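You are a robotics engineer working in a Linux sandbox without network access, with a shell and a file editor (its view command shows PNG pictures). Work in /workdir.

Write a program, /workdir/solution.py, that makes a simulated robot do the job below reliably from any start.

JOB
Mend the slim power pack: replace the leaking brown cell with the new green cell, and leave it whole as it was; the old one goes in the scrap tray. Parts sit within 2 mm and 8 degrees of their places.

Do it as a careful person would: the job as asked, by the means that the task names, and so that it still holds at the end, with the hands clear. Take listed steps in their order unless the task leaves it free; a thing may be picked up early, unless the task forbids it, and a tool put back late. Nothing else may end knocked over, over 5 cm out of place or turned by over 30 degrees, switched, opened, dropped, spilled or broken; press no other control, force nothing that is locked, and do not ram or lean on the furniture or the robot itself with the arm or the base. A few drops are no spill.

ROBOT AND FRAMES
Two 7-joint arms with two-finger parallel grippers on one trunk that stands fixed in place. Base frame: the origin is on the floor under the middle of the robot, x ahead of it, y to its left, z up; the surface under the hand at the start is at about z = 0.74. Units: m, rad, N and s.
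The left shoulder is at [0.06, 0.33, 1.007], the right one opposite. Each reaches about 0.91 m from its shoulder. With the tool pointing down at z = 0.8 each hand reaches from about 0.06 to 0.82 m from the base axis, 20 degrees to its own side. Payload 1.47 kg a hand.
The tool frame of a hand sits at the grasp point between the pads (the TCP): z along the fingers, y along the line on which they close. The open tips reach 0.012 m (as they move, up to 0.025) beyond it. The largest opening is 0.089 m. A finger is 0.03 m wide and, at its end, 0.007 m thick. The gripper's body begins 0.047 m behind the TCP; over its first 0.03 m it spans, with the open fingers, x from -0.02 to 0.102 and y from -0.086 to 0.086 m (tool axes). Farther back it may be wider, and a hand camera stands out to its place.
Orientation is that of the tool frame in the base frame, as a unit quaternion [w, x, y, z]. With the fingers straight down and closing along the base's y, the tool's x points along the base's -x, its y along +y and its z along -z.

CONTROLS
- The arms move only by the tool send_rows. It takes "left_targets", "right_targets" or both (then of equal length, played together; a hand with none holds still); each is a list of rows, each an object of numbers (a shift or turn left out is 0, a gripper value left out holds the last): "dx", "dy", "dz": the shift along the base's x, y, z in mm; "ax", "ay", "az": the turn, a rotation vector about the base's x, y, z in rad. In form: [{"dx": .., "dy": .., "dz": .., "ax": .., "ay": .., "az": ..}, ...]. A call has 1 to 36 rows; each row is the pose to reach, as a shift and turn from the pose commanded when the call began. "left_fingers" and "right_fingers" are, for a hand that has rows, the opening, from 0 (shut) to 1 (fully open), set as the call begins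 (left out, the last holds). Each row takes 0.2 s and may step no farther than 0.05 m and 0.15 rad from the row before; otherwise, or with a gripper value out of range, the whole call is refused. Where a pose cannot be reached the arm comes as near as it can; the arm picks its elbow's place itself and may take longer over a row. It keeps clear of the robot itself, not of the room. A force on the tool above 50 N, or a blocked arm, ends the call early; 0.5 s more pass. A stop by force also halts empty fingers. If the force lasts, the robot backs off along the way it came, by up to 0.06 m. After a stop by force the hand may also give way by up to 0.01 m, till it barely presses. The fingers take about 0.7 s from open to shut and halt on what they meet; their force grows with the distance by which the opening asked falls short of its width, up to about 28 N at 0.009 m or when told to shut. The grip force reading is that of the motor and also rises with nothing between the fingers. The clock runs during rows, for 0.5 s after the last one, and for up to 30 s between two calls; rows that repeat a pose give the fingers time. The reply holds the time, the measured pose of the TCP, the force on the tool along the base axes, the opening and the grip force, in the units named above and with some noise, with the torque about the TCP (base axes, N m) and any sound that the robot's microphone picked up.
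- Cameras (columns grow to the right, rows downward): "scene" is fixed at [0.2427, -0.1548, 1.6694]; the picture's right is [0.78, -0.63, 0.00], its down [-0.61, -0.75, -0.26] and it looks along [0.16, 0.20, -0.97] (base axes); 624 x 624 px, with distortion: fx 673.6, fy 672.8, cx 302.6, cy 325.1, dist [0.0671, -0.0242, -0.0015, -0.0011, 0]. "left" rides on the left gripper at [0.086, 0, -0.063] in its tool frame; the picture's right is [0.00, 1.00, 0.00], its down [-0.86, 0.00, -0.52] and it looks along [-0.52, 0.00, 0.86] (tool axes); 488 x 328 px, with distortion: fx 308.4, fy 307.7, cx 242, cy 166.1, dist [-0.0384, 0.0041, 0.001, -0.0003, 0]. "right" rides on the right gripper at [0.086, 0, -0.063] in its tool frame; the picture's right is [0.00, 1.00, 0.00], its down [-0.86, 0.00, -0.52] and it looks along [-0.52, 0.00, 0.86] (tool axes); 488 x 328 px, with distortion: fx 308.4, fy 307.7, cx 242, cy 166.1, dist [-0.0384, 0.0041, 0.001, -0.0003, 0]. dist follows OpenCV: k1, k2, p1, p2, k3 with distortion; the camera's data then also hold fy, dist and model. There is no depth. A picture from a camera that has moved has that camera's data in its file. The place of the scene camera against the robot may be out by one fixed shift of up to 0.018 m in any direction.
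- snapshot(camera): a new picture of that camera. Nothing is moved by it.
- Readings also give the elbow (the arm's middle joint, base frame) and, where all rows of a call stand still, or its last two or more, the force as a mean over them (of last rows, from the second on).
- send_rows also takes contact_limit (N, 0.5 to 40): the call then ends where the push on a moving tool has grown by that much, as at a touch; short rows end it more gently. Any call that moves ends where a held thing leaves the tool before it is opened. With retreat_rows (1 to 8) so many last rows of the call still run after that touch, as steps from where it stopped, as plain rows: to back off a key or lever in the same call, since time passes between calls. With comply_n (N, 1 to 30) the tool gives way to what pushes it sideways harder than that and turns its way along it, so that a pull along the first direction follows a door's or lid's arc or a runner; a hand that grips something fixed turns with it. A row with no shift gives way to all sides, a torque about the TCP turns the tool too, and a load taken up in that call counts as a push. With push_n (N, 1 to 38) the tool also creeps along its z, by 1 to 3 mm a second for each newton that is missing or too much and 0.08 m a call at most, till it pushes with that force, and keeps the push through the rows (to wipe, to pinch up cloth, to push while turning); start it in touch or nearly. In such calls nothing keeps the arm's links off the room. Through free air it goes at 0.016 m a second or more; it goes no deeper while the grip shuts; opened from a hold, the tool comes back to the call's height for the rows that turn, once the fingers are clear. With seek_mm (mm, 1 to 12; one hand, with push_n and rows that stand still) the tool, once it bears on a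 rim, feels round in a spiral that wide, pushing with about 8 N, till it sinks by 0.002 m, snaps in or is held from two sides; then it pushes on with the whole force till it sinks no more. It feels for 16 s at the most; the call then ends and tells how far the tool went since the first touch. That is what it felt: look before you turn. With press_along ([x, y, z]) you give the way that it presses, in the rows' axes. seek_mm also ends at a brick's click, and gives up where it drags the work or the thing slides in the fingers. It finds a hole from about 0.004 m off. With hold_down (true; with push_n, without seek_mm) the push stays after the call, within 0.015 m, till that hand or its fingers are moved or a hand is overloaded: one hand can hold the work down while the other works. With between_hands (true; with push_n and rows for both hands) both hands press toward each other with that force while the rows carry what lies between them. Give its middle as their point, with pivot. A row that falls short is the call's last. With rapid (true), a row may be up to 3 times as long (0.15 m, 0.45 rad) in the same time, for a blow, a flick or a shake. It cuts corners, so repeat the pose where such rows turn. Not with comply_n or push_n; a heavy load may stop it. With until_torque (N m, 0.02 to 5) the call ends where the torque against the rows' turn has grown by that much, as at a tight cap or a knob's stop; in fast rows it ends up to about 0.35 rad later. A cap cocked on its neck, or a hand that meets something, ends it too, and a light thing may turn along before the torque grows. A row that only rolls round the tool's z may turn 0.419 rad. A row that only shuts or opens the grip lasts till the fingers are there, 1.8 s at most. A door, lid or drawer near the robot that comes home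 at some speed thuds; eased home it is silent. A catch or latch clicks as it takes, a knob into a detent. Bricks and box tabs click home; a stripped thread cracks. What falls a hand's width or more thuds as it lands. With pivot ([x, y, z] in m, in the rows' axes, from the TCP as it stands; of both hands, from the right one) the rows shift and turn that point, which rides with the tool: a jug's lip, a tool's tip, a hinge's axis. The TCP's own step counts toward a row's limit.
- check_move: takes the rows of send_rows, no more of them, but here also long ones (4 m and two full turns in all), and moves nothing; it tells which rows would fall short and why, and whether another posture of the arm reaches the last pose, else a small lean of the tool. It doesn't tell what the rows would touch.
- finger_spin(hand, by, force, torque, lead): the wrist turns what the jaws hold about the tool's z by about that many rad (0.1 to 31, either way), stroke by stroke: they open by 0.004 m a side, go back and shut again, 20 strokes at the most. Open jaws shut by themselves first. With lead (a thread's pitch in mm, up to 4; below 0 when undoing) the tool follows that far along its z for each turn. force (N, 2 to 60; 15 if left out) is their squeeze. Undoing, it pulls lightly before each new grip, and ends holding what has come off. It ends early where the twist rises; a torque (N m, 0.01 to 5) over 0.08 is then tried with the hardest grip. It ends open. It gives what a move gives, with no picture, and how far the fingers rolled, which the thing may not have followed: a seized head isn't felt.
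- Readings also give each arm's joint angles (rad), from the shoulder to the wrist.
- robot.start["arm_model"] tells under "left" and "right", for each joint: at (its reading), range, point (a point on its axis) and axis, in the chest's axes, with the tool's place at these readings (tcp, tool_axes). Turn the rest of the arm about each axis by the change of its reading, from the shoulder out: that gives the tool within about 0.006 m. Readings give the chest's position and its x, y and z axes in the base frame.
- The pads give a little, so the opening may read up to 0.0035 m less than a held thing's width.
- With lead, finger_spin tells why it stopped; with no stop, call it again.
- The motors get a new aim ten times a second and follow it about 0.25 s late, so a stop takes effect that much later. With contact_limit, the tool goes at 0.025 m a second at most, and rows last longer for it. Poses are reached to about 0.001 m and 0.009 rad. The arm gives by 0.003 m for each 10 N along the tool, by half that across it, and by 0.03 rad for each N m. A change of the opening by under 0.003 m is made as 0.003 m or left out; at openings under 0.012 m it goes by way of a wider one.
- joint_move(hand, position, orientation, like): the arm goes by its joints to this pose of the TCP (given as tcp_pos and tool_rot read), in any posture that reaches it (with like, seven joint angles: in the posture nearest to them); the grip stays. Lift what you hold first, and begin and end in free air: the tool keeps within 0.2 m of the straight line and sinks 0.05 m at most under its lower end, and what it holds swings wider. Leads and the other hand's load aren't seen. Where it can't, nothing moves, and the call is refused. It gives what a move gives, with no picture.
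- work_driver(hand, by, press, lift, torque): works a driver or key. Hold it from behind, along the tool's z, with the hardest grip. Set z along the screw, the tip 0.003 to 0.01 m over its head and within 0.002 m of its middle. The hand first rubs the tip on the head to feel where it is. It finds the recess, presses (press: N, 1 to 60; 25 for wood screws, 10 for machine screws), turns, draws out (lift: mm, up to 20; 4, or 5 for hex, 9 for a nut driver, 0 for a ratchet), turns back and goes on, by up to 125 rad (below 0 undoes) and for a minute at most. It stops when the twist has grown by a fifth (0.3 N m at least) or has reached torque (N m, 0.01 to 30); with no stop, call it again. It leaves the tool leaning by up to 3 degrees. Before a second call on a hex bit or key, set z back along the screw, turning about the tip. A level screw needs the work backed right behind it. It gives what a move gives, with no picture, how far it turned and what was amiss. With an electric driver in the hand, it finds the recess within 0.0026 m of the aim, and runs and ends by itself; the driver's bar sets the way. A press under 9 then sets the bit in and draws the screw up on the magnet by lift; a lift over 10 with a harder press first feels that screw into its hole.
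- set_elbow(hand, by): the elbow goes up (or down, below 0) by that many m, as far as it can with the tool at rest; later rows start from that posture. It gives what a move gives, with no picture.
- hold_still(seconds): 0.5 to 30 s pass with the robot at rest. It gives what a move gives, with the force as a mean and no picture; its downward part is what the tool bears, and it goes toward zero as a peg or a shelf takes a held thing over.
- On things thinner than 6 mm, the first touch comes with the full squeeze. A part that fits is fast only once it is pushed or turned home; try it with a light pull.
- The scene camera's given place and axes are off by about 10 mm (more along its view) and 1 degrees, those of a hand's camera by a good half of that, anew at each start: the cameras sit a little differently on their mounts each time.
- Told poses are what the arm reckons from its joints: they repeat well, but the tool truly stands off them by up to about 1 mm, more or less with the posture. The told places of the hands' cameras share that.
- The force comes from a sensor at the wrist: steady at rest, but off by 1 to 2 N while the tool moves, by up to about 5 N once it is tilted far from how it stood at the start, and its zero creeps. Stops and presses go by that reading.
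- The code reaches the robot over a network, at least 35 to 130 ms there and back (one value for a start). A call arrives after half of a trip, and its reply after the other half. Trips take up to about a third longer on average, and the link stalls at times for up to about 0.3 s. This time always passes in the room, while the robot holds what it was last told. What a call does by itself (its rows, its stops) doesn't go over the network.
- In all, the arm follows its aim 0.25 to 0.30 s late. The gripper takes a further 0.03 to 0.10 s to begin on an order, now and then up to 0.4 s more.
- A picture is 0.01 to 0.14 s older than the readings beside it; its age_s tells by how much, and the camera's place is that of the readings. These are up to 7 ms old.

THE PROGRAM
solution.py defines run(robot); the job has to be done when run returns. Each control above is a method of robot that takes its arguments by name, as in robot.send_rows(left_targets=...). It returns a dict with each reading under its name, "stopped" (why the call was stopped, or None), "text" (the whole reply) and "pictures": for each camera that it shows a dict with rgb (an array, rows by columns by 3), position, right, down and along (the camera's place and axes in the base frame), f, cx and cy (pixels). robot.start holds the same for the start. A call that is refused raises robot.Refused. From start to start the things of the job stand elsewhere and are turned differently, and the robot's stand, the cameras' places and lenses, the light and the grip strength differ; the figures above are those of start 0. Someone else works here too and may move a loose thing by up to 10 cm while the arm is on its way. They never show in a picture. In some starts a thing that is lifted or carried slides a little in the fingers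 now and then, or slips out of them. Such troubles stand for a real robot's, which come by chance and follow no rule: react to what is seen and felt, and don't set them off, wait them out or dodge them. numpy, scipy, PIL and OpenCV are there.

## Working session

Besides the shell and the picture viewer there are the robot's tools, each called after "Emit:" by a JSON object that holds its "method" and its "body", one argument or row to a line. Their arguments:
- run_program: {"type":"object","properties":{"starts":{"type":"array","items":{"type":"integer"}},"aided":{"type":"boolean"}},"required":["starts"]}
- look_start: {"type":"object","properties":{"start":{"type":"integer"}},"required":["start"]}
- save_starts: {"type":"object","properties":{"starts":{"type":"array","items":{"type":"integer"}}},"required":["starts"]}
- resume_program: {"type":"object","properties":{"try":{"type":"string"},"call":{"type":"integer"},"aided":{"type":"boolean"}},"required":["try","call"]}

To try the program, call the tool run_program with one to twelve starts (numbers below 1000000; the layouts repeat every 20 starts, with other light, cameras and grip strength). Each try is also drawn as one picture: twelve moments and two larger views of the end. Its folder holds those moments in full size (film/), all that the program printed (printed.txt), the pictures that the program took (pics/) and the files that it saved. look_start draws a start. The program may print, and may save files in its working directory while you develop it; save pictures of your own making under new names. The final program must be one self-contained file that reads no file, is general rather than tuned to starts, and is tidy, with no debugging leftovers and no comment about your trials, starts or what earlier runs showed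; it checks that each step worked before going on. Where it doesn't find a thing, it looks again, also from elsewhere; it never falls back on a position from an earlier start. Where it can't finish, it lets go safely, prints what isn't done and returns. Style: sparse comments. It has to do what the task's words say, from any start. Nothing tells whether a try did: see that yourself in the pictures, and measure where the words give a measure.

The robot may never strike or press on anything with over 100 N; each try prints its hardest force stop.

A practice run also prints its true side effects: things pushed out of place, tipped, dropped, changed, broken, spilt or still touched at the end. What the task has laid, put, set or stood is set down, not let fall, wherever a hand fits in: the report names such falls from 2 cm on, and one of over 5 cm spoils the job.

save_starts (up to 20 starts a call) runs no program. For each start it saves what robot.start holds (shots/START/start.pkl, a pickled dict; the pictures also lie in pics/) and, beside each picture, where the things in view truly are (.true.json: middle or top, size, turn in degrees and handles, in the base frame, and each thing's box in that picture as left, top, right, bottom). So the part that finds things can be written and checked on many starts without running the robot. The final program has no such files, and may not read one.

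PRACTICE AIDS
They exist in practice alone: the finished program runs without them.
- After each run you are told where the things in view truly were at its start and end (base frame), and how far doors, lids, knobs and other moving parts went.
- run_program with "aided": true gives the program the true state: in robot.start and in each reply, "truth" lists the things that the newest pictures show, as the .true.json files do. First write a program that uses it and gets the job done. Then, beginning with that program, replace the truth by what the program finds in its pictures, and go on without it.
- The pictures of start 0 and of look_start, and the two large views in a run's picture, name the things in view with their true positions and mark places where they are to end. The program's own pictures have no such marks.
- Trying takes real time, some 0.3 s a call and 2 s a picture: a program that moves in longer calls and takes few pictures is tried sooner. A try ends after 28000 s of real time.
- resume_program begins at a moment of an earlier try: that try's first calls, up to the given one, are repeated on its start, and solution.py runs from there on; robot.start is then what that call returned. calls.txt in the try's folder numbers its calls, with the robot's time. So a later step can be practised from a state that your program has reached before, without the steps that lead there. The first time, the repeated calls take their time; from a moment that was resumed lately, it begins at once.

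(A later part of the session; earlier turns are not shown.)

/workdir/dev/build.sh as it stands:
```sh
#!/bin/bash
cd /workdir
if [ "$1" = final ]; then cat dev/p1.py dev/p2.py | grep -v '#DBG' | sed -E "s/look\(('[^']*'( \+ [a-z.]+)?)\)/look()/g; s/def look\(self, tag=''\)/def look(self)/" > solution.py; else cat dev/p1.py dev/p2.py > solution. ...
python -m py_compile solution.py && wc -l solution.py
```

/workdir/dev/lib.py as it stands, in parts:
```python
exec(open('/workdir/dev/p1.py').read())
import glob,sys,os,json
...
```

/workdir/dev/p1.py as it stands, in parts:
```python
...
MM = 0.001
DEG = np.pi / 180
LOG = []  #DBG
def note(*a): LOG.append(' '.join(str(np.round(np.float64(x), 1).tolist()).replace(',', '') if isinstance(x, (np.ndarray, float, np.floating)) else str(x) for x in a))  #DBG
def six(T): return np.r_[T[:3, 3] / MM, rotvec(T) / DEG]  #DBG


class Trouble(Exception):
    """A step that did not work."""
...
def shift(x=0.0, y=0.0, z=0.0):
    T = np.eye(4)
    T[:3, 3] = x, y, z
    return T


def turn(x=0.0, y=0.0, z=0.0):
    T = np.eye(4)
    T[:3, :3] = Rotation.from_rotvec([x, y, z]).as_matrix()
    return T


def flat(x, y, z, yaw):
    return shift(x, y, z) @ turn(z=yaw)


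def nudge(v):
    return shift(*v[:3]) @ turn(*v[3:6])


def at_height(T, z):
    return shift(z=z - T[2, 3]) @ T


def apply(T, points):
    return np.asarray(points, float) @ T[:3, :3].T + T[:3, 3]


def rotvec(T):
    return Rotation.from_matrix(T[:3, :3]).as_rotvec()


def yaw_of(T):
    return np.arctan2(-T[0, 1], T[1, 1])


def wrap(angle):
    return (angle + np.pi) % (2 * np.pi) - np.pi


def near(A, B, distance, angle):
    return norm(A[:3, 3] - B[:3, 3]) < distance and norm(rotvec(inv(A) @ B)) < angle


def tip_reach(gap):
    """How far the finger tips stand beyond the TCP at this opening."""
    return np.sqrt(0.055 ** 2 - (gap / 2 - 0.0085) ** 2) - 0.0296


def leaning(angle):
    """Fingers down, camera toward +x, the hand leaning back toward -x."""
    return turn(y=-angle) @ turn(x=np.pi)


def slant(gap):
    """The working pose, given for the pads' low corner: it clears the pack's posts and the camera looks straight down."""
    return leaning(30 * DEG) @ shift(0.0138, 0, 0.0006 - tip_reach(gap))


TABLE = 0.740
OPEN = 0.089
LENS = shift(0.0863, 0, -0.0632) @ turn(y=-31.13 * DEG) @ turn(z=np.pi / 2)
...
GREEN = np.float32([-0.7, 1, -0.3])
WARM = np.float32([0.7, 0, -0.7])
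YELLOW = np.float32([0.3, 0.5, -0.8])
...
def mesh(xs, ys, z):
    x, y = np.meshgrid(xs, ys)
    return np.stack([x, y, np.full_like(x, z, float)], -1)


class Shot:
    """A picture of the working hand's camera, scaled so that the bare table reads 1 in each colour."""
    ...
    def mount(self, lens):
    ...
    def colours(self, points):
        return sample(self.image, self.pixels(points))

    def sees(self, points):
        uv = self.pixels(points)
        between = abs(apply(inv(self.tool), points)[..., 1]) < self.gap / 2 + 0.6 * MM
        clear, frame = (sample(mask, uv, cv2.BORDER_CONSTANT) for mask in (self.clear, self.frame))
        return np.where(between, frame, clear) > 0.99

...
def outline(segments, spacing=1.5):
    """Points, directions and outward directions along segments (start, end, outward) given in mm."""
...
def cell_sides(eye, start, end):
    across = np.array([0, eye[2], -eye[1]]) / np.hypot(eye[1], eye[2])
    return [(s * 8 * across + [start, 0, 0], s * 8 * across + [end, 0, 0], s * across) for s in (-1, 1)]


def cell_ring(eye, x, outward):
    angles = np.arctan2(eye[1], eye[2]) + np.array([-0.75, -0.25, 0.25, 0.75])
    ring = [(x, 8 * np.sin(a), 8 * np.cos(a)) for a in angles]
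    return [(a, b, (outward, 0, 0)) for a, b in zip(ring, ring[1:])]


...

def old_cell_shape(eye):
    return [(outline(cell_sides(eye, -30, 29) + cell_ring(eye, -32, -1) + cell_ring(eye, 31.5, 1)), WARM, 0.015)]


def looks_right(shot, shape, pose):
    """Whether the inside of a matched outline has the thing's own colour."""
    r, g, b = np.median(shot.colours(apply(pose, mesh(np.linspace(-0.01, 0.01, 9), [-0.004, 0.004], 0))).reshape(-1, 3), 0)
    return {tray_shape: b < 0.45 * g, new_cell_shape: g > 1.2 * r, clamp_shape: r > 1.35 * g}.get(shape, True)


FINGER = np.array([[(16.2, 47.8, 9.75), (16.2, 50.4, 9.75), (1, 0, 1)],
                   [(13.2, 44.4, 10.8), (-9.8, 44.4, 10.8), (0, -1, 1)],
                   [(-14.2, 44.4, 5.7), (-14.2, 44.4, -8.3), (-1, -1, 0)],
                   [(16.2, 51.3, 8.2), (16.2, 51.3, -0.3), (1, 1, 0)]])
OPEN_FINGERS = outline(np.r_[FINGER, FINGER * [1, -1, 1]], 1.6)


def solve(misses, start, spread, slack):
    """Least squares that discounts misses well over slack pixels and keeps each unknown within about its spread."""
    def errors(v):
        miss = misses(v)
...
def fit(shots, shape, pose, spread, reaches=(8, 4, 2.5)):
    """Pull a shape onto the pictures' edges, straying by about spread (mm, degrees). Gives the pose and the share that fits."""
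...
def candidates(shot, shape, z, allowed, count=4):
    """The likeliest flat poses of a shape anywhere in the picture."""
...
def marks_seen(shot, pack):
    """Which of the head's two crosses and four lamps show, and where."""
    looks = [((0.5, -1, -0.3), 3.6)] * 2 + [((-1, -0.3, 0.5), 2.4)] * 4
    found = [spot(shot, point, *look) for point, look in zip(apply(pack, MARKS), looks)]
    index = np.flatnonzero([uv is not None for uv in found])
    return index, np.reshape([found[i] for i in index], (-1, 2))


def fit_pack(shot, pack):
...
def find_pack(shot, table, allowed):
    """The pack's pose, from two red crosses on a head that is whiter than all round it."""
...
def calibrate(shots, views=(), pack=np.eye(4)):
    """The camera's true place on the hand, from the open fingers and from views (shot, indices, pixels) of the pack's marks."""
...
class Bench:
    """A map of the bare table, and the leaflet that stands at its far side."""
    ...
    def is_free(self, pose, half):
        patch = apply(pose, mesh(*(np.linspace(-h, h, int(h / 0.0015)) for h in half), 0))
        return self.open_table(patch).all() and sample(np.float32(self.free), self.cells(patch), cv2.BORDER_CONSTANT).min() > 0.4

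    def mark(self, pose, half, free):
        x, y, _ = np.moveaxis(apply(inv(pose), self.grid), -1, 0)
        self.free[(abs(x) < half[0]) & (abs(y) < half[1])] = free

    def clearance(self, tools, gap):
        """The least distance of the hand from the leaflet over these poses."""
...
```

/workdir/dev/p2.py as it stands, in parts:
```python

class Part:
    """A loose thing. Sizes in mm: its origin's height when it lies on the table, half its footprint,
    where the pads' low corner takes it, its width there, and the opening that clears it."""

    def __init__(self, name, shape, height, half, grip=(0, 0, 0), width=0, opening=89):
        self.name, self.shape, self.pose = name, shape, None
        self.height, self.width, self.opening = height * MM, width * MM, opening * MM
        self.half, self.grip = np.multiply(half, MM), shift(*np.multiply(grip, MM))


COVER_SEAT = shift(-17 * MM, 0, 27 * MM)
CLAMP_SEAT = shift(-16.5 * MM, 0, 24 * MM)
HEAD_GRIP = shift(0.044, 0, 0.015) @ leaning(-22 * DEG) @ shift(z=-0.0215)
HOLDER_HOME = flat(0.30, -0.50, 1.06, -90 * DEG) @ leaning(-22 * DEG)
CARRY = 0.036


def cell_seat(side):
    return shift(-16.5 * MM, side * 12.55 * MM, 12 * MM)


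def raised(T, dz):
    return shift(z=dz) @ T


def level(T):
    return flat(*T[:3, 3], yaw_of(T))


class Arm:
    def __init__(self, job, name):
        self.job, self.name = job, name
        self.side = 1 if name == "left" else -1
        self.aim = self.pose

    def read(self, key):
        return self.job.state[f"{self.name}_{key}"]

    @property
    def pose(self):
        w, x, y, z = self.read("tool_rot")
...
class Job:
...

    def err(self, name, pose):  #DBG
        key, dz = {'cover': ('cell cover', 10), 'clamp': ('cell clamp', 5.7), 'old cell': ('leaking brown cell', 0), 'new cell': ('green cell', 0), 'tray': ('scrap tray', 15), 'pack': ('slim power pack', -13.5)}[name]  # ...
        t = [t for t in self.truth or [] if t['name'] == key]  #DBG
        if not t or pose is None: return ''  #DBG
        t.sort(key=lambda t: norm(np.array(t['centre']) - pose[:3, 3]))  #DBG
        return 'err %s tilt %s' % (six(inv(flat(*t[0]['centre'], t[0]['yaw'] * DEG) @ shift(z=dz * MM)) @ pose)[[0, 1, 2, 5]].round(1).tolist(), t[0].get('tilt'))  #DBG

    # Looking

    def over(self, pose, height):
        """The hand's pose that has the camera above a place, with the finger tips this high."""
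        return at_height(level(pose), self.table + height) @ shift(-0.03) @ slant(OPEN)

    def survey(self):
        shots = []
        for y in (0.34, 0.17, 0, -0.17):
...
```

View /tmp/m.png

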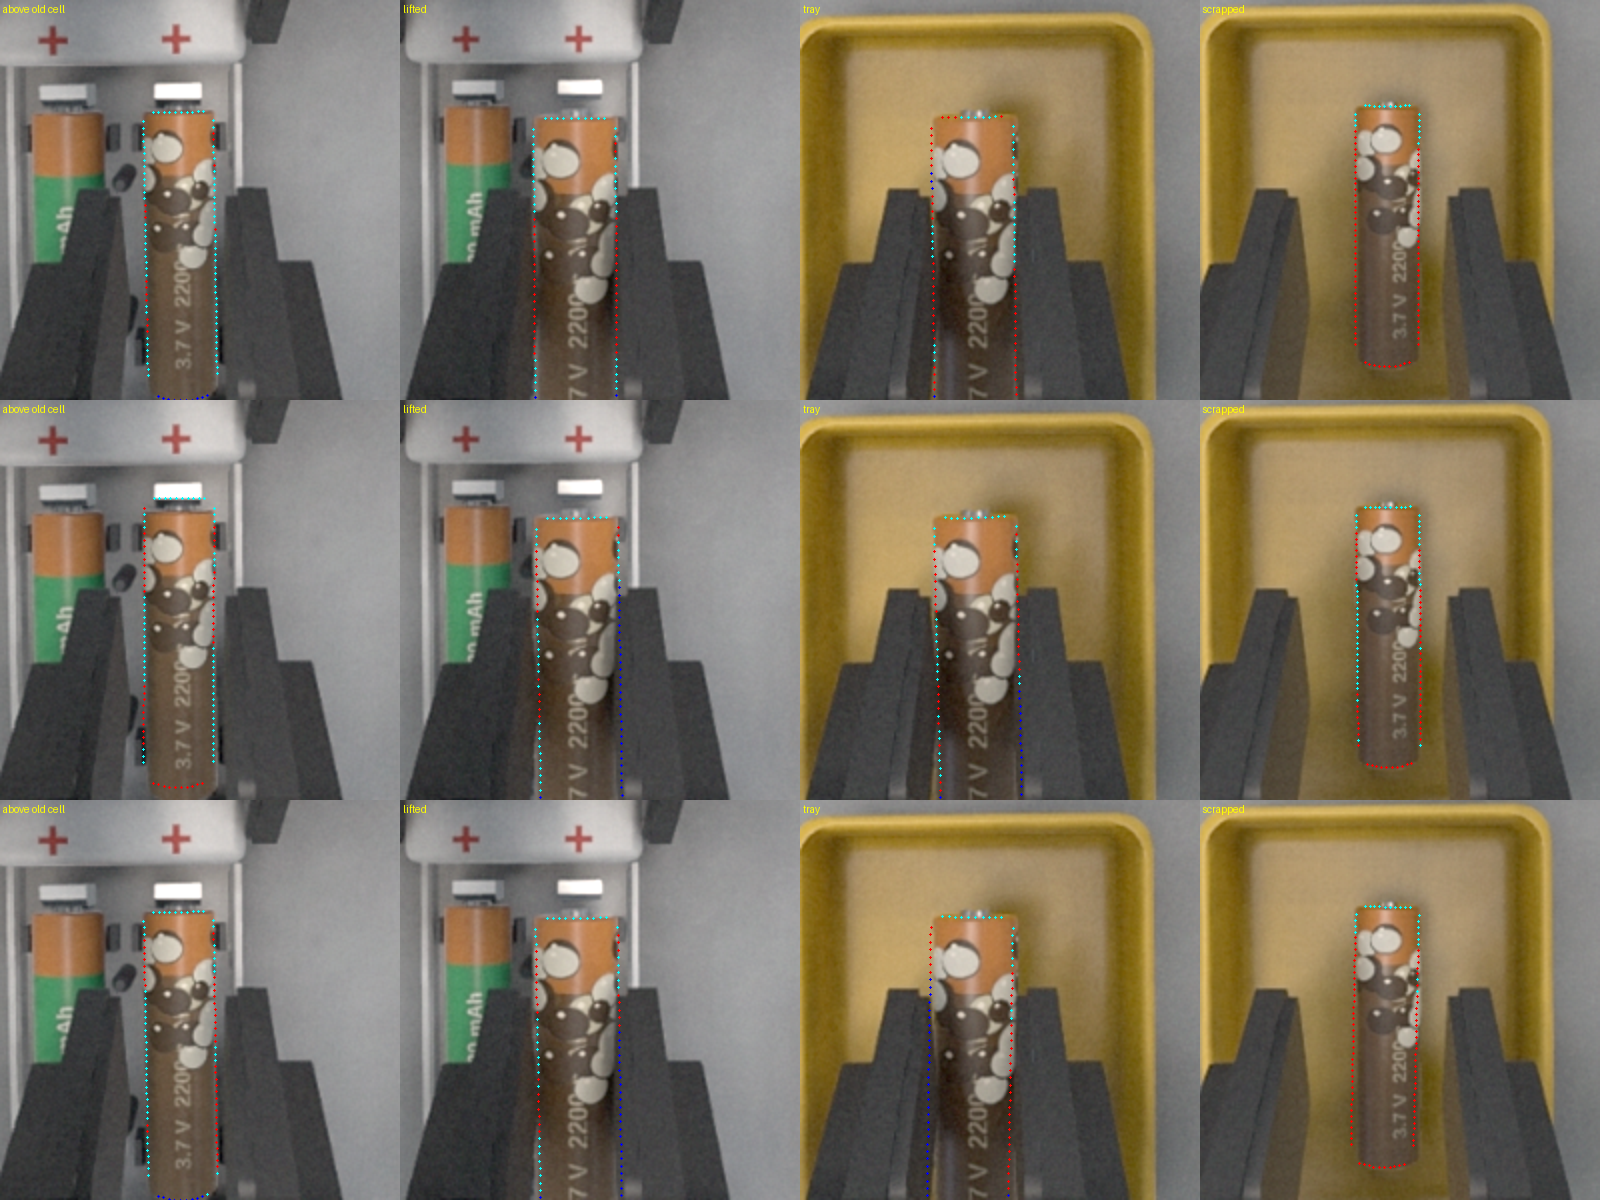

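```bash
cd /workdir; python - <<'EOF'
s=open('/workdir/dev/p1.py').read()
a=s.index('def old_cell_shape');b=s.index('FINGER = np.array(')
s=s[:a]+'''def old_cell_shape(eye):
    return [(outline(cell_sides(eye, -30, 29) + cell_ring(eye, -32, -1) + cell_ring(eye, 31.5, 1)), WARM, 0.015)]


def scrapped_cell_shape(eye):
    return [(outline(cell_sides(eye, -30, 16) + cell_ring(eye, -32, -1)), -YELLOW, 0.025)]


def looks_right(shot, shape, pose):
    """Whether the inside of a matched outline has the thing's own colour."""
    xs, ys = {tray_shape: ([-45, -20, 0, 20, 45], [-37.5, 37.5]), cover_shape: (range(-36, 37, 6), range(-20, 21, 5)),
              clamp_shape: (range(-8, 9, 4), range(-16, 17, 4))}.get(shape, (range(-28, 5, 2), [-5, 0, 5]))
    points = apply(pose, mesh(xs, ys, 0).reshape(-1, 3) * MM)
    r, g, b = shot.colours(points[shot.sees(points)]).T if shot.sees(points).any() else np.zeros((3, 1))
    right = {tray_shape: b < 0.55 * g, new_cell_shape: g > 1.2 * r, clamp_shape: r > 1.45 * g,
             cover_shape: (r < 1.08 * b) & (g < 1.08 * b)}.get(shape, (r > 1.1 * g) & (r < 1.1) & (b > 0.45 * g))
    return right.mean() > (0.9 if shape is cover_shape else 0.5)


'''+s[b:]
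open('/workdir/dev/p1.py','w').write(s)

s=open('/workdir/dev/p2.py').read()
a=s.index('    def err(self');b=s.index('    # Looking')
ERR=s[a:b]
s='''

class Part:
    """A loose thing. In mm: its origin's height when it lies on the table, half its footprint,
    where the pads' low corner takes it, its width there, and its place in the pack."""

    def __init__(self, name, shape, height, half, grip=(0, 0, 0), width=0, seat=None):
        self.name, self.shape = name, shape
        self.height, self.width = height * MM, width * MM
        self.half, self.grip = np.multiply(half, MM), shift(*np.multiply(grip, MM))
        self.seat = None if seat is None else shift(*np.multiply(seat, MM))
        self.pose, self.seated, self.misses = None, seat is not None, 0

    @property
    def is_cell(self):
        return self.width < 0.02

    def upright(self, pose):
        """The same pose, less any roll of a cell about its axis."""
        x, y, z = pose[:3, 0]
        return flat(*pose[:3, 3], np.arctan2(y, x)) @ turn(y=-np.arcsin(z)) if self.is_cell else pose


HEAD_GRIP = shift(0.047, 0, 0.019) @ leaning(-29 * DEG) @ shift(z=-0.0215)
HOLDER_HOME = flat(0.30, -0.50, 1.06, -90 * DEG) @ leaning(-25 * DEG)
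HALF_TURN = turn(z=np.pi)
CARRY = 0.036


def raised(T, dz):
    return shift(z=dz) @ T


def level(T):
    return flat(*T[:3, 3], yaw_of(T))


class Arm:
    def __init__(self, job, name):
        self.job, self.name = job, name
        self.side = 1 if name == "left" else -1
        self.aim = self.pose

    def read(self, key):
        return self.job.state[f"{self.name}_{key}"]

    @property
    def pose(self):
        w, x, y, z = self.read("tool_rot")
        return shift(*self.read("tcp_pos")) @ turn(*Rotation.from_quat([x, y, z, w]).as_rotvec())

    @property
    def gap(self):
        return self.read("finger_gap")

    def bearing(self, T):
        x, y, _ = apply(T, [0, 0, -0.247])
        return np.arctan2(y - 0.33 * self.side, x - 0.06)

    def path(self, goals, step, swing, laps=None):
        """Poses through the goals, with so many extra laps about the vertical on each leg, and the wrist's roll at the end."""
        poses, here, roll = [], self.aim, self.read("joint angles")[6]
        for goal, lap in zip(goals, laps or [0] * len(goals)):
            spin = wrap(yaw_of(goal) - yaw_of(here)) + 2 * np.pi * lap
            roll += self.side * (spin - wrap(self.bearing(goal) - self.bearing(here)))
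            tip = rotvec(inv(turn(z=spin) @ here) @ goal)
            move = goal[:3, 3] - here[:3, 3]
            count = int(max(norm(move) / step, (abs(spin) + norm(tip)) / swing)) + 1
            for s in np.arange(1, count + 1) / count:
                poses.append(shift(*s * move) @ here @ turn(*here[2, :3] * s * spin) @ turn(*s * tip))
            here = goal
        return poses, roll

    def rows(self, poses):
        rows, last = [], np.zeros(3)
        for T in poses:
            r = rotvec(T @ inv(self.aim))
            other = r * (1 - 2 * np.pi / max(norm(r), 1e-9))
            last = other if norm(other - last) < norm(r - last) else r
            values = np.r_[(T[:3, 3] - self.aim[:3, 3]) / MM, last]
            rows.append(dict(zip(("dx", "dy", "dz", "ax", "ay", "az"), map(float, values))))
        return {f"{self.name}_targets": rows}

    def route(self, goal, *then):
        """Goals and laps that lead over the things to the goal and on, clear of the leaflet and the joints' stops, or None."""
        bench, top = self.job.bench, max(self.aim[2, 3], goal[2, 3])
        start, end = at_height(self.aim, top), at_height(goal, top)
        ways = [([start], [end, goal, *then])]
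        if bench:
            back = shift(*-0.09 * bench.leaflet[:3, 0])
            ways.append(([start, back @ start], [back @ end, end, goal, *then]))
        for before, after in ways:
            goals, options = before + after, []
            for lap in (0, -1, 1):
                laps = [0] * len(before) + [lap] + [0] * (len(after) - 1)
                poses, roll = self.path(goals, 0.3, 0.7, laps)
                if abs(roll) < 3.7:
                    options.append((abs(roll) + 0.9 * abs(lap), laps, poses))
            for _, laps, poses in sorted(options, key=lambda option: option[0]):
                if bench and bench.clearance(self.path(goals, 0.04, 0.2, laps)[0], 0.066) < min(0.005, bench.clearance([self.aim], 0.066) - MM):
                    note('leaflet in the way')  #DBG
                    continue
                text = self.job.robot.check_move(**self.rows(poses))["text"]
                if "every row is in reach" in text:
                    return goals[:len(goals) - len(then)], laps
                note('no route', laps, text[:130].replace('\\n', ' '))  #DBG
        return None

    def go(self, *goals, gap=None, step=0.04, rest=1, laps=None, **how):
        """Move through the goals; gives the reason if the move was cut short."""
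        poses = self.path(goals, step, 0.13, laps)[0] or [self.aim]
        poses += poses[-1:] * rest
        if gap is not None:
            how[f"{self.name}_fingers"] = float(min(1, gap / OPEN))
        for i in range(0, len(poses), 30):
            reply = self.job.send(**self.rows(poses[i:i + 30]), **how)
            self.aim = poses[i:i + 30][-1]
            if reply["stopped"] or "out of reach" in reply["text"]:
                note(" stop", self.name, (reply["stopped"] or "out of reach").split("): ")[-1][:95].replace('the force on the tool changed by as much as was asked; the commanded pose now lies on the row', 'touch'), np.array(self.read('ft_force')))  #DBG
                self.aim = self.pose
                return reply["stopped"] or "out of reach"
        # The joints stop a little at random, so only part of a small miss is a lasting error.
        miss = inv(self.aim) @ self.pose
        if goals and norm(miss[:3, 3]) > 0.0015: note(' miss', self.name, six(miss))  #DBG
        if goals and rest and norm(self.read("ft_force")) < 4:
            self.aim = self.aim @ nudge(0.35 * np.r_[miss[:3, 3], rotvec(miss)])
        return None

    def reach(self, goal, *then, **how):
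        """Travel to the goal, if it and the poses that are to follow are in reach."""
        route = self.route(goal, *then)
        if route is not None and self.go(*route[0], laps=route[1], rest=2, **how):
            raise Trouble(f"the {self.name} hand was stopped on its way")
        return route is not None

    def travel(self, goal, *then, **how):
        if not self.reach(goal, *then, **how):
            raise Trouble(f"the place is out of the {self.name} hand's reach")

    def settle(self, goal):
        for _ in range(4):
            if self.go(goal, rest=2) or near(self.pose, goal, 0.7 * MM, 0.7 * DEG):
                break

    def fingers(self, gap):
        self.go(gap=gap, rest=3)

    def lower(self, goal, slow=0.005, limit=3.0):
        """Feel down to the goal, the last stretch slowly; gives how far above it the hand stopped."""
        if self.aim[2, 3] < goal[2, 3] + slow + MM or not self.go(raised(goal, slow), step=3 * MM, contact_limit=limit):
            self.go(goal, step=MM, contact_limit=limit)
        return self.pose[2, 3] - goal[2, 3]


class Job:
    def __init__(self, robot):
        self.robot, self.state, self.sounds = robot, robot.start, []
        self.hand, self.holder = Arm(self, "left"), Arm(self, "right")
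        self.lens, self.table, self.bench, self.pack = LENS, TABLE, None, None
        self.open_shots, self.holding = [], False
        self.held = self.taken = self.in_hand = None
        self.cover = Part("cover", cover_shape, 20, (43, 27), (-6, 0, -13.5), 54, (-17, 0, 27))
        self.clamp = Part("clamp", clamp_shape, 11.3, (21, 20), (-3.5, 0, -7.5), 40, (-16.5, 0, 24))
        self.old = Part("old cell", old_cell_shape, 8, (33, 8), (-4, 0, -2), 16)
        self.new = Part("new cell", new_cell_shape, 8, (33, 8), (-4, 0, -2), 16)
        self.tray = Part("tray", tray_shape, 30, (55, 40))
        self.dump = []  #DBG

    def send(self, **call):
        self.state = self.robot.send_rows(**call)
        self.sounds += [line for line in self.state["text"].splitlines() if line.startswith("heard")]
        if 'heard' in self.state['text']: note('  ', self.sounds[-1])  #DBG
        return self.state

    def look(self, tag=''):
        reply = self.robot.snapshot(camera="left")
        self.truth = reply.get('truth')  #DBG
        self.dump.append(dict(tag=tag, pic=reply['pictures']['left'], tool=self.hand.pose, gap=self.hand.gap, lens=self.lens, pack=self.pack, truth=self.truth, held=self.held and self.held.name, in_hand=self.in_hand, taken=self.taken))  #DBG
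        note('#%d' % (len(self.dump) - 1), tag, 't', self.state['t'], 'gap', self.hand.gap / MM)  #DBG
        return Shot(reply["pictures"]["left"], self.hand.pose, self.hand.gap, self.lens)

'''+ERR+'''    # Finding

    def survey(self):
        shots = []
        for y in (0.34, 0.17, 0, -0.17):
            if any(self.hand.reach(flat(x, y, TABLE + 0.23, -90 * DEG) @ slant(OPEN), gap=OPEN) for x in (0.46, 0.40)):
                shots.append(self.look('survey'))
        return shots

    def views_round(self, place):
        """Pictures of a place and its surroundings, from low down while something is carried, else of the whole table too."""
        self.free_pack()
        if place is not None:
            height = self.carry_height() if self.held else self.table + 0.14
            for x, y in ((0, 0), (0.09, 0), (-0.09, 0), (0, 0.11), (0, -0.11)):
                spots = [flat(*place[:2, 3], height, yaw) @ shift(x - 0.055, y) for yaw in (yaw_of(self.hand.aim), -90 * DEG)]
                if any(self.hand.reach(spot @ slant(self.hand.gap), gap=None if self.held else OPEN) for spot in spots):
                    yield self.look('round')
        if self.held is None:
            yield from self.survey()

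    def is_other_cell(self, pose):
        if self.new.seat is None:
            return False
        x, y, _ = (inv(self.pack @ shift(y=-2 * self.new.seat[1, 3]) @ self.new.seat) @ pose)[:3, 3]
        return abs(x) < 0.02 and abs(y) < 0.007 and abs(wrap(yaw_of(pose) - yaw_of(self.pack))) < 6 * DEG

    def search(self, part, shots):
        """The best match of a part in these pictures, if there is a good one."""
        best, found = 0.62, None
        for shot in shots:
            for pose in candidates(shot, part.shape, self.table + part.height, self.bench.open_table):
                pose, share = fit([shot], part.shape, pose, (5, 5, 0.5 if part is self.tray else 6, 0.3, 0.3, 6))
                if share > best and looks_right(shot, part.shape, pose) and not (part is self.new and self.is_other_cell(pose)):
                    best, found = share, level(pose)
        note('search', part.name, best * 100, self.err(part.name, found))  #DBG
        return found

    def find(self, part):
        for shot in self.views_round(part.pose):
            pose = self.search(part, [shot])
            if pose is not None:
                part.pose = pose
                return
        raise Trouble(f"the {part.name} was not found")

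    def see_pack(self, shot):
        """Update the pack's pose from a picture; tells whether it is still about where it was."""
        pack = fit_pack(shot, self.pack)
        if pack is None:
            pack = find_pack(shot, self.table, self.bench.open_table)
        if pack is None:
            return False
        note('  pack', six(inv(self.pack) @ pack)[[0, 1, 5]], len(marks_seen(shot, pack)[0]), self.err('pack', pack))  #DBG
        stayed, self.pack = near(pack, self.pack, 5 * MM, 5 * DEG), pack
        self.bench.mark(pack, (0.062, 0.029))
        return stayed

    def find_the_pack(self):
        for shot in self.views_round(None if self.pack is None else self.pack @ shift(0.04)):
            pack = find_pack(shot, self.table, self.bench.open_table)
            if pack is not None:
                self.pack = pack
                return
        raise Trouble("the pack was not found")

    def check_pack(self, tag=''):
        """A picture in which the pack shows where it was expected."""
        shot = self.look(tag)
        expected = self.pack
        if not self.see_pack(shot):
            if self.pack is expected:
                self.find_the_pack()
            raise Trouble("the pack has moved")
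        return shot

    def on_pack(self, part):
        x, y, z = (inv(self.pack) @ part.pose)[:3, 3]
        return abs(x) < 0.075 and abs(y) < 0.04 and z > part.height + 2.5 * MM

    def off_seat(self, part):
        """How far a part is from its seat: sideways, upward, and in angle."""
        off = inv(self.pack @ part.seat) @ part.pose
        if part is self.clamp and off[0, 0] < 0:
            off = off @ HALF_TURN
        return norm(off[:2, 3]), off[2, 3], norm(rotvec(part.upright(off)))

    def opening(self, part):
        if not part.is_cell:
            return part.width + (0.012, 0.006)[part.misses % 2]
        return part.width + (2.2 * MM if self.on_pack(part) else (0.010, 0.004)[part.misses % 2])

    def ways(self, part):
        """The turns of the hand against a part with which it may take it, best first."""
        plain = abs(wrap(yaw_of(part.pose) - yaw_of(self.pack))) < 90 * DEG
        return [np.eye(4), HALF_TURN] if part is self.new or plain else [HALF_TURN, np.eye(4)]

    def pinpoint(self, part, shots):
        """The pose of a part that may lie high or tilted, from two pictures; None if it is not there."""
        ray = shots[0].eye[:3, 3] - part.pose[:3, 3]
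        heights = [part.pose[2, 3]] + [self.table + part.height + z for z in (0, 0.008, 0.016, 0.024)]
        best, found = 0.55, None
        for z in heights:
            start = shift(*ray * (z - part.pose[2, 3]) / ray[2]) @ part.pose
            pose, share = fit(shots, part.shape, start, (6, 6, 5, 0.1 if part.is_cell else 5, 5, 8), (12, 6, 3, 2.5))
            if share > best and looks_right(shots[0], part.shape, pose) and not (part is self.new and self.is_other_cell(pose)):
                best, found = share, part.upright(pose)
            if best > 0.85:
                break
        if found is not None: note('  pinpoint', part.name, 'share', best * 100, 'z', (found[2, 3] - self.table - part.height) / MM, 'tilt', rotvec(inv(level(found)) @ found)[:2] / DEG, self.err(part.name, found))  #DBG
        if found is not None and near(found, at_height(level(found), self.table + part.height), 2 * MM, 5 * DEG):
            found = fit(shots, part.shape, at_height(level(found), self.table + part.height), (3, 3, 0.3, 0.05, 0.05, 3), (4, 2.5))[0]
        return found

    def locate(self, part):
        """Measure where a loose part lies, ending above it; gives the turn of the hand against it."""
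        for _ in range(4):
            if part.pose is None:
                self.find(part)
            self.free_pack()
            for way in self.ways(part):
                grip = level(part.pose) @ way @ part.grip @ slant(part.width)
                aside = level(part.pose) @ way @ shift(-0.035, 0.03 * np.sign(np.sin(yaw_of(grip)) + 1e-9), 0.065) @ slant(OPEN)
                self.rise()
                if self.hand.reach(aside, raised(grip, 0.04), grip, gap=OPEN):
                    break
            else:
                raise Trouble(f"the {part.name} is out of reach")
            shots = [self.look('aside ' + part.name)]
            self.hand.go(level(part.pose) @ way @ shift(-0.012, 0, 0.035) @ slant(OPEN), gap=part.width + 0.03, rest=3)
            shots.append(self.look('above ' + part.name))
            for shot in shots:
                if fit_pack(shot, self.pack) is not None:
                    self.see_pack(shot)
            pose = self.pinpoint(part, shots)
            if pose is None:
                self.find(part)
                continue
            expected, part.pose = part.pose, pose
            if near(level(pose), level(expected), 0.015, 15 * DEG):
                return way
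        raise Trouble(f"the {part.name} could not be made out")

    # Handling

    def carry_height(self):
        return self.table + CARRY + self.held.height

    def rise(self):
        """Take the empty hand straight up, over everything on the table."""
        if self.hand.aim[2, 3] < self.table + 0.085:
            self.hand.go(at_height(self.hand.aim, self.table + 0.09), step=0.015)

    def hold_pack(self):
        if self.holding:
            return
        self.rise()
        self.hand.travel(self.pack @ shift(-0.035, 0, 0.06) @ slant(OPEN), gap=0.066)
        self.check_pack('before holder')
        grip = self.pack @ HEAD_GRIP
        self.holder.travel(self.pack @ shift(0.04, 0, 0.16) @ HEAD_GRIP, raised(grip, 0.03), grip, gap=0.066)
        self.holder.go(raised(grip, 0.03), rest=2)
        self.check_pack('holder above')
        grip = self.pack @ HEAD_GRIP
        self.holder.settle(raised(grip, 0.025))
        if self.holder.lower(grip, 0.002) > 3 * MM:
            raise Trouble("the holding hand met something")
        self.holder.fingers(0)
        note('holder gap', self.holder.gap / MM, np.array(self.holder.read('ft_force')))  #DBG
        if abs(self.holder.gap - 0.053) > 0.004:
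            raise Trouble("the holding hand missed the pack")
        self.holding = True

    def free_pack(self):
        if self.holder.aim[2, 3] < self.table + 0.15:
            self.holder.fingers(0.066)
            self.holding = False
            self.holder.go(raised(self.holder.aim, 0.03), level(self.holder.aim) @ shift(0.04, 0, 0.15) @ leaning(-29 * DEG))
        if not near(self.holder.aim, HOLDER_HOME, 0.02, 0.1):
            self.holder.travel(HOLDER_HOME, gap=0.066)

    def take(self, part, way=None):
        """Take hold of a part, wherever it is, and lift it to the carrying height."""
        if self.held is not part:
            if not part.seated:
                way = self.locate(part) if way is None else way
                sideways, upward, angle = self.off_seat(part)
                part.seated = part is not self.new and sideways < 2.5 * MM and upward < 3 * MM and angle < 5 * DEG
            if part.seated:
                way = np.eye(4)
                self.hover_over_seat(part)
            along = (0, 0.008, -0.008)[part.misses % 3] if part.is_cell and not part.seated else 0
            grip = part.pose @ way @ shift(along) @ part.grip @ slant(part.width)
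            self.hand.go(raised(grip, 0.025), gap=self.opening(part), rest=2)
            self.hand.settle(raised(grip, 0.016))
            short = self.hand.lower(grip)
            note('short', short / MM)  #DBG
            part.misses += 1
            if short > 3.5 * MM:
                raise Trouble(f"the fingers met something beside the {part.name}")
            self.hand.fingers(0)
            note('grip', part.name, self.hand.gap / MM, np.array(self.hand.read('ft_force')), self.hand.read('grasp_force'))  #DBG
            part.seated = False
            if abs(self.hand.gap + 0.5 * MM - part.width) > 3 * MM:
                raise Trouble(f"the fingers missed the {part.name}")
            self.held, part.misses = part, 0
            self.taken = self.in_hand = inv(self.hand.pose) @ part.pose
            self.hand.go(raised(self.hand.aim, 0.012), step=1.5 * MM)
        self.feel_held()
        self.hand.go(raised(self.hand.aim, max(0, self.carry_height() - part.pose[2, 3])), step=0.01, rest=2)
        self.see_held(self.look('lifted'))

    def hover_over_seat(self, part):
        self.hold_pack()
        self.hand.travel(at_height(self.pack @ part.seat @ part.grip, self.table + 0.04) @ slant(part.width), gap=part.width + 0.012)
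        shot = self.check_pack('over ' + part.name)
        part.pose = self.pack @ part.seat
        pose, share = fit([shot], part.shape, part.pose, (3, 3, 0.5, 0.3, 0.3, 3))
        note('  fit', part.name, six(inv(part.pose) @ pose), 'share', share * 100, looks_right(shot, part.shape, pose), self.err(part.name, pose))  #DBG
        if share < 0.45 or not near(pose, part.pose, 3 * MM, 5 * DEG):
            part.seated = False
            raise Trouble(f"the {part.name} is not in its place in the pack")

    def feel_held(self):
        part = self.held
        if self.hand.gap < part.width - 5 * MM:
            self.held = None
            part.pose = at_height(level(self.hand.pose @ self.in_hand), self.table + part.height)
            raise Trouble(f"the {part.name} slipped out of the fingers")
        part.pose = self.hand.pose @ self.in_hand

    def see_held(self, shot):
        """Measure how the part sits between the fingers."""
        self.feel_held()
        part = self.held
        pose, share = fit([shot], part.shape, shot.tool @ self.taken, (2, 1, 0.4, 0.3, 0.7, 1))
        wide, wide_share = fit([shot], part.shape, shot.tool @ self.taken, (5, 1, 4, 0.3, 8, 1), (16, 8, 4, 2.5))  #DBG
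        note('  held', part.name, six(inv(shot.tool @ self.taken) @ pose), share * 100, 'wide', six(inv(shot.tool @ self.taken) @ wide), wide_share * 100, self.err(part.name, pose))  #DBG
        part.pose, self.in_hand = pose, inv(shot.tool) @ pose

    def carry(self, pose):
        self.feel_held()
        self.hand.travel(at_height(pose, self.carry_height()) @ inv(self.in_hand), pose @ inv(self.in_hand), step=0.03)
        self.feel_held()

    def set_down(self, pose, slack, opening):
        """Lower the part until it touches, and let go if it is no more than slack above the pose."""
        part = self.held
        short = self.hand.lower(raised(pose, -2 * MM) @ inv(self.in_hand), slack + 3 * MM, 2.5) - 2 * MM
        note('set down', part.name, short / MM)  #DBG
        self.feel_held()
        if short > slack:
            self.hand.go(raised(self.hand.aim, 0.008), step=2 * MM)
            raise Trouble(f"the {part.name} came down on something")
        self.let_go(opening)

    def let_go(self, opening):
        self.held.pose = level(self.hand.pose @ self.in_hand)
        self.held = None
        self.hand.fingers(opening)
        self.hand.go(raised(self.hand.aim, 0.015), step=0.005, rest=0)
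        self.rise()

    def put_aside(self):
        """Lay the held part on a bare spot near the pack, the right way round for the pack."""
        part = self.held
        x, y, _ = (inv(self.pack) @ part.pose)[:3, 3]
        spots = mesh(np.arange(-0.3, 0.011 if self.holding else 0.3, 0.01), np.arange(-0.3, 0.301, 0.01), part.height).reshape(-1, 3)
        tried = []
        for spot in sorted(spots, key=lambda spot: np.hypot(spot[0] - x, spot[1] - y)):
            pose = self.pack @ shift(*spot)
            if part is not self.new and self.in_hand[0, 0] < 0:
                pose = pose @ HALF_TURN
            if any(norm(spot - other) < 0.05 for other in tried) or not self.bench.is_free(at_height(pose, self.table), part.half + [0.02, 0.03]):
                continue
            tool = pose @ inv(self.in_hand)
            if self.bench.clearance([tool, pose @ part.grip @ slant(OPEN)], OPEN) < 0.025:
                continue
            tried.append(spot)
            if self.hand.route(raised(tool, CARRY), tool) is not None:
                note('spot', spot / MM)  #DBG
                self.carry(pose)
                self.bench.mark(pose, part.half + 0.005)
                self.see_held(self.look('aside'))
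                return self.set_down(pose, 4 * MM, part.width + 0.01)
        raise Trouble(f"there is no room to set the {part.name} down")

    def insert(self, hover, slack):
        """Bring the held part over its seat, by pictures that show both, and lower it in."""
        part = self.held
        if part is self.clamp and self.in_hand[0, 0] < 0:
            self.taken, self.in_hand = self.taken @ HALF_TURN, self.in_hand @ HALF_TURN
        back = shift(-3 * MM if part is self.cover else 0)
        self.carry(self.pack @ back @ part.seat)
        self.see_held(self.check_pack('line up ' + part.name))
        self.hand.go(raised(self.pack @ back @ part.seat, hover) @ inv(self.in_hand), step=0.005, rest=2)
        self.see_held(self.check_pack('line up ' + part.name))
        self.hand.settle(raised(self.pack @ part.seat, hover) @ inv(self.in_hand))
        self.set_down(self.pack @ part.seat, slack, part.width + (3.6 * MM if part.is_cell else 0.01))

    def press(self, part):
        """Press a part home with shut fingers; tells whether it snapped in."""
        tool = self.pack @ part.seat @ shift(z=part.height if part.is_cell else 0) @ leaning(0) @ shift(z=-tip_reach(0))
        self.hand.travel(raised(tool, 0.035), tool, gap=0)
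        self.hand.settle(raised(tool, 0.011))
        self.sounds.clear()
        snapped = False
        for force in (17, 15):
            self.hand.go(raised(self.hand.aim, -0.028), step=MM, rest=0, contact_limit=force)
            note('pressed', six(inv(tool) @ self.hand.pose), self.sounds)  #DBG
            snapped = any("snap" in sound or "click" in sound for sound in self.sounds)
            if snapped:
                break
        self.hand.go(raised(self.hand.aim, 0.04), step=0.01)
        return snapped

    # The steps

    def get_bearings(self):
        self.free_pack()
        shots = self.survey()
        self.open_shots = shots + [Shot(self.robot.start["pictures"]["left"], shots[0].tool, OPEN, LENS)]
        self.lens = calibrate(self.open_shots)[0]
        for shot in shots:
            shot.mount(self.lens)
        self.bench = Bench(shots, self.table)
        for part in (self.new, self.tray):
            part.pose = self.search(part, shots)
        self.pack = next((pack for pack in (find_pack(shot, self.table, self.bench.open_table) for shot in shots) if pack is not None), None)
        if self.pack is None:
            self.find_the_pack()

    def measure_pack(self):
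        views = []
        for x, y, z, yaw in ((-20, 0, 110, 0), (0, 40, 60, -20), (0, -40, 60, 20), (20, 0, 42, 0), (-22, 0, 42, 0)):
            if any(self.hand.reach(self.pack @ flat(x * MM, s * y * MM, z * MM, s * yaw * DEG) @ slant(OPEN), gap=OPEN) for s in (1, 0)):
                shot = self.check_pack('cal')
                views.append((shot, *marks_seen(shot, self.pack)))
        if len(views) < 3:
            raise Trouble("the pack is out of reach")
        lens, pack, miss = calibrate(self.open_shots + [view[0] for view in views], views, self.pack)
        if miss > 1.2:
            raise Trouble("the camera's views of the pack do not agree")
        self.lens, self.pack, self.table = lens, pack, pack[2, 3]

    def remove(self, part):
        self.take(part)
        self.put_aside()

    def tell_cells_apart(self):
        self.hand.travel(self.pack @ shift(-0.035, 0, 0.045) @ slant(OPEN), gap=0.05)
        shot = self.check_pack('cells')
        body = mesh(np.arange(-0.02, 0.012, MM), [-0.004, 0.004], 0.007)
        seats = [shift(-16.5 * MM, side * 12.55 * MM, 12 * MM) for side in (-1, 1)]
        green = [np.median(shot.colours(apply(self.pack @ seat, body)) @ GREEN) for seat in seats]
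        note('green', np.array(green) * 100)  #DBG
        if max(green) < 0.15 or min(green) > 0.4 * max(green):
            raise Trouble("the pack does not show one green and one brown cell")
        self.old.seat = self.new.seat = seats[np.argmin(green)]
        self.old.seated = True

    def see_tray(self, shot):
        pose, share = fit([shot], tray_shape, self.tray.pose, (5, 5, 0.5, 0.3, 0.3, 5), (14, 6, 2.5))
        note('  tray', six(inv(self.tray.pose) @ pose)[[0, 1, 5]], share * 100, self.err('tray', pose))  #DBG
        if share < 0.6 or not looks_right(shot, tray_shape, pose):
            self.find(self.tray)
            raise Trouble("the tray has moved")
        self.tray.pose = level(pose)
        self.bench.mark(pose, self.tray.half)

    def old_cell_in_tray(self):
        self.free_pack()
        self.rise()
        views = [flat(*self.tray.pose[:2, 3], self.table + 0.08, yaw) @ shift(-0.05) @ slant(OPEN) for yaw in (yaw_of(self.hand.aim), -90 * DEG)]
        if not any(self.hand.reach(view, gap=OPEN) for view in views):
            raise Trouble("the tray is out of reach")
        shot = self.look('in tray')
        self.see_tray(shot)
        for pose in candidates(shot, scrapped_cell_shape, self.table + 0.012,
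                               lambda points: (abs(apply(inv(self.tray.pose), points)[..., :2]) < self.tray.half - 0.008).all(-1)):
            pose, share = fit([shot], scrapped_cell_shape, pose, (5, 5, 2, 0.1, 2, 6))
            note('  scrapped', share * 100, looks_right(shot, old_cell_shape, pose), self.err('old cell', pose))  #DBG
            if share > 0.5 and looks_right(shot, old_cell_shape, pose):
                return True
        return False

    def scrap_old_cell(self):
        old, tray = self.old, self.tray
        if tray.pose is None:
            self.find(tray)
        if self.held is None and not old.seated and norm((old.pose - tray.pose)[:2, 3]) < 0.1 and self.old_cell_in_tray():
            return
        self.take(old)
        self.free_pack()
        heading = yaw_of(old.pose) - yaw_of(tray.pose)
        for yaw in sorted(np.arange(0, 360, 30) * DEG, key=lambda yaw: abs(wrap(yaw - heading)) + 3 * np.sin(yaw) ** 2):
            tool = at_height(tray.pose, self.table + 0.012) @ turn(z=yaw) @ inv(self.in_hand)
            if self.hand.route(raised(tool, CARRY), tool) is not None:
                break
        self.carry(at_height(tray.pose, self.table + 0.012) @ turn(z=yaw))
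        shot = self.look('tray')
        self.see_held(shot)
        self.see_tray(shot)
        self.hand.go(at_height(tray.pose, self.carry_height()) @ turn(z=yaw) @ inv(self.in_hand))
        self.set_down(at_height(tray.pose, self.table + 0.012) @ turn(z=yaw), 6 * MM, 0.026)
        if not self.old_cell_in_tray():
            raise Trouble("the old cell does not show in the tray")

    def rests_in_seat(self, part, slack):
        sideways, upward, angle = self.off_seat(part)
        note('  off seat', sideways / MM, upward / MM, angle / DEG)  #DBG
        return sideways < 2 * MM and upward < slack and angle < 7 * DEG

    def install(self, part, hover, slack, snaps):
        way = None if self.held else self.locate(part)
        if self.held or not self.rests_in_seat(part, slack):
            self.take(part, way)
            if part is not self.clamp and self.in_hand[0, 0] < 0:
                self.put_aside()
                self.take(part)
            self.insert(hover, slack)
            self.locate(part)
            if not self.rests_in_seat(part, slack):
                raise Trouble(f"the {part.name} did not go into its place")
        if snaps:
            snapped = self.press(part)
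            part.pose = self.pack @ part.seat
            self.locate(part)
            if not self.rests_in_seat(part, (2.5 if snapped else 1) * MM):
                raise Trouble(f"the {part.name} did not snap in")

    def recover(self):
        """Bring both hands to where a step can begin again."""
        if not self.holding:
            self.free_pack()
        if self.held and self.hand.gap < self.held.width - 5 * MM:
            self.held.pose = at_height(level(self.hand.pose @ self.in_hand), self.table + self.held.height)
            self.held = None
        if self.held is None:
            if self.hand.read("grasp_force") > 8 and self.hand.gap > 3 * MM:
                self.hand.fingers(self.hand.gap + 0.005)
            self.rise()

    def attempt(self, step):
        """Run a step until it works; gives the last trouble if it never does."""
        for _ in range(8):
            try:
                self.recover()
                return step()
            except (Trouble, self.robot.Refused) as trouble:
                note('TROUBLE', trouble, [(t['name'], t.get('centre'), t['yaw'], t.get('tilt')) for t in getattr(self, 'truth', None) or [] if t['name'] in ('slim power pack', 'cell cover', 'cell clamp', 'leaking brown cell', 'green cell', 'scrap tray')]); print(LOG[-1].split('[')[0], self.state['t'])  #DBG
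                last = trouble
        return last

    def withdraw(self):
        if self.held:
            self.put_aside()
        self.free_pack()
        self.hand.go(at_height(self.hand.aim, max(self.hand.aim[2, 3], self.table + 0.16)))

    def run(self):
        steps = [("find the things", self.get_bearings),
                 ("measure the pack", self.measure_pack),
                 ("take the cover off", lambda: self.remove(self.cover)),
                 ("take the clamp out", lambda: self.remove(self.clamp)),
                 ("tell the cells apart", self.tell_cells_apart),
                 ("put the old cell in the scrap tray", self.scrap_old_cell),
                 ("fit the new cell", lambda: self.install(self.new, 16 * MM, 9 * MM, True)),
                 ("put the clamp back", lambda: self.install(self.clamp, 9.5 * MM, 2.5 * MM, False)),
                 ("put the cover back", lambda: self.install(self.cover, 21 * MM, 4.5 * MM, True))]
        for i, (name, step) in enumerate(steps):
            note('==', name)  #DBG
            trouble = self.attempt(step)
            if trouble:
                print(f"Stopped because {trouble}. Not done: {'; '.join(name for name, _ in steps[i:])}.")
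                break
        else:
            print("The pack is mended and the old cell is in the scrap tray.")
        self.attempt(self.withdraw)


def run(robot):
    job = Job(robot)  #DBG
    try: return job.run()  #DBG
    except Exception: import traceback; note(traceback.format_exc()); return print(LOG[-1][-400:])  #DBG
    finally: pickle.dump(job.dump, open('data.pkl', 'wb')); open('log.txt', 'w').write('\\n'.join(LOG) + '\\n')  #DBG
    Job(robot).run()
'''
open('/workdir/dev/p2.py','w').write(s)
s=open('/workdir/dev/p1.py').read()
s=s.replace('def mark(self, pose, half, free):','def mark(self, pose, half):').replace('(abs(y) < half[1])] = free','(abs(y) < half[1])] = False')
open('/workdir/dev/p1.py','w').write(s)
EOF
dev/build.sh
```

```text
1170 solution.py
```

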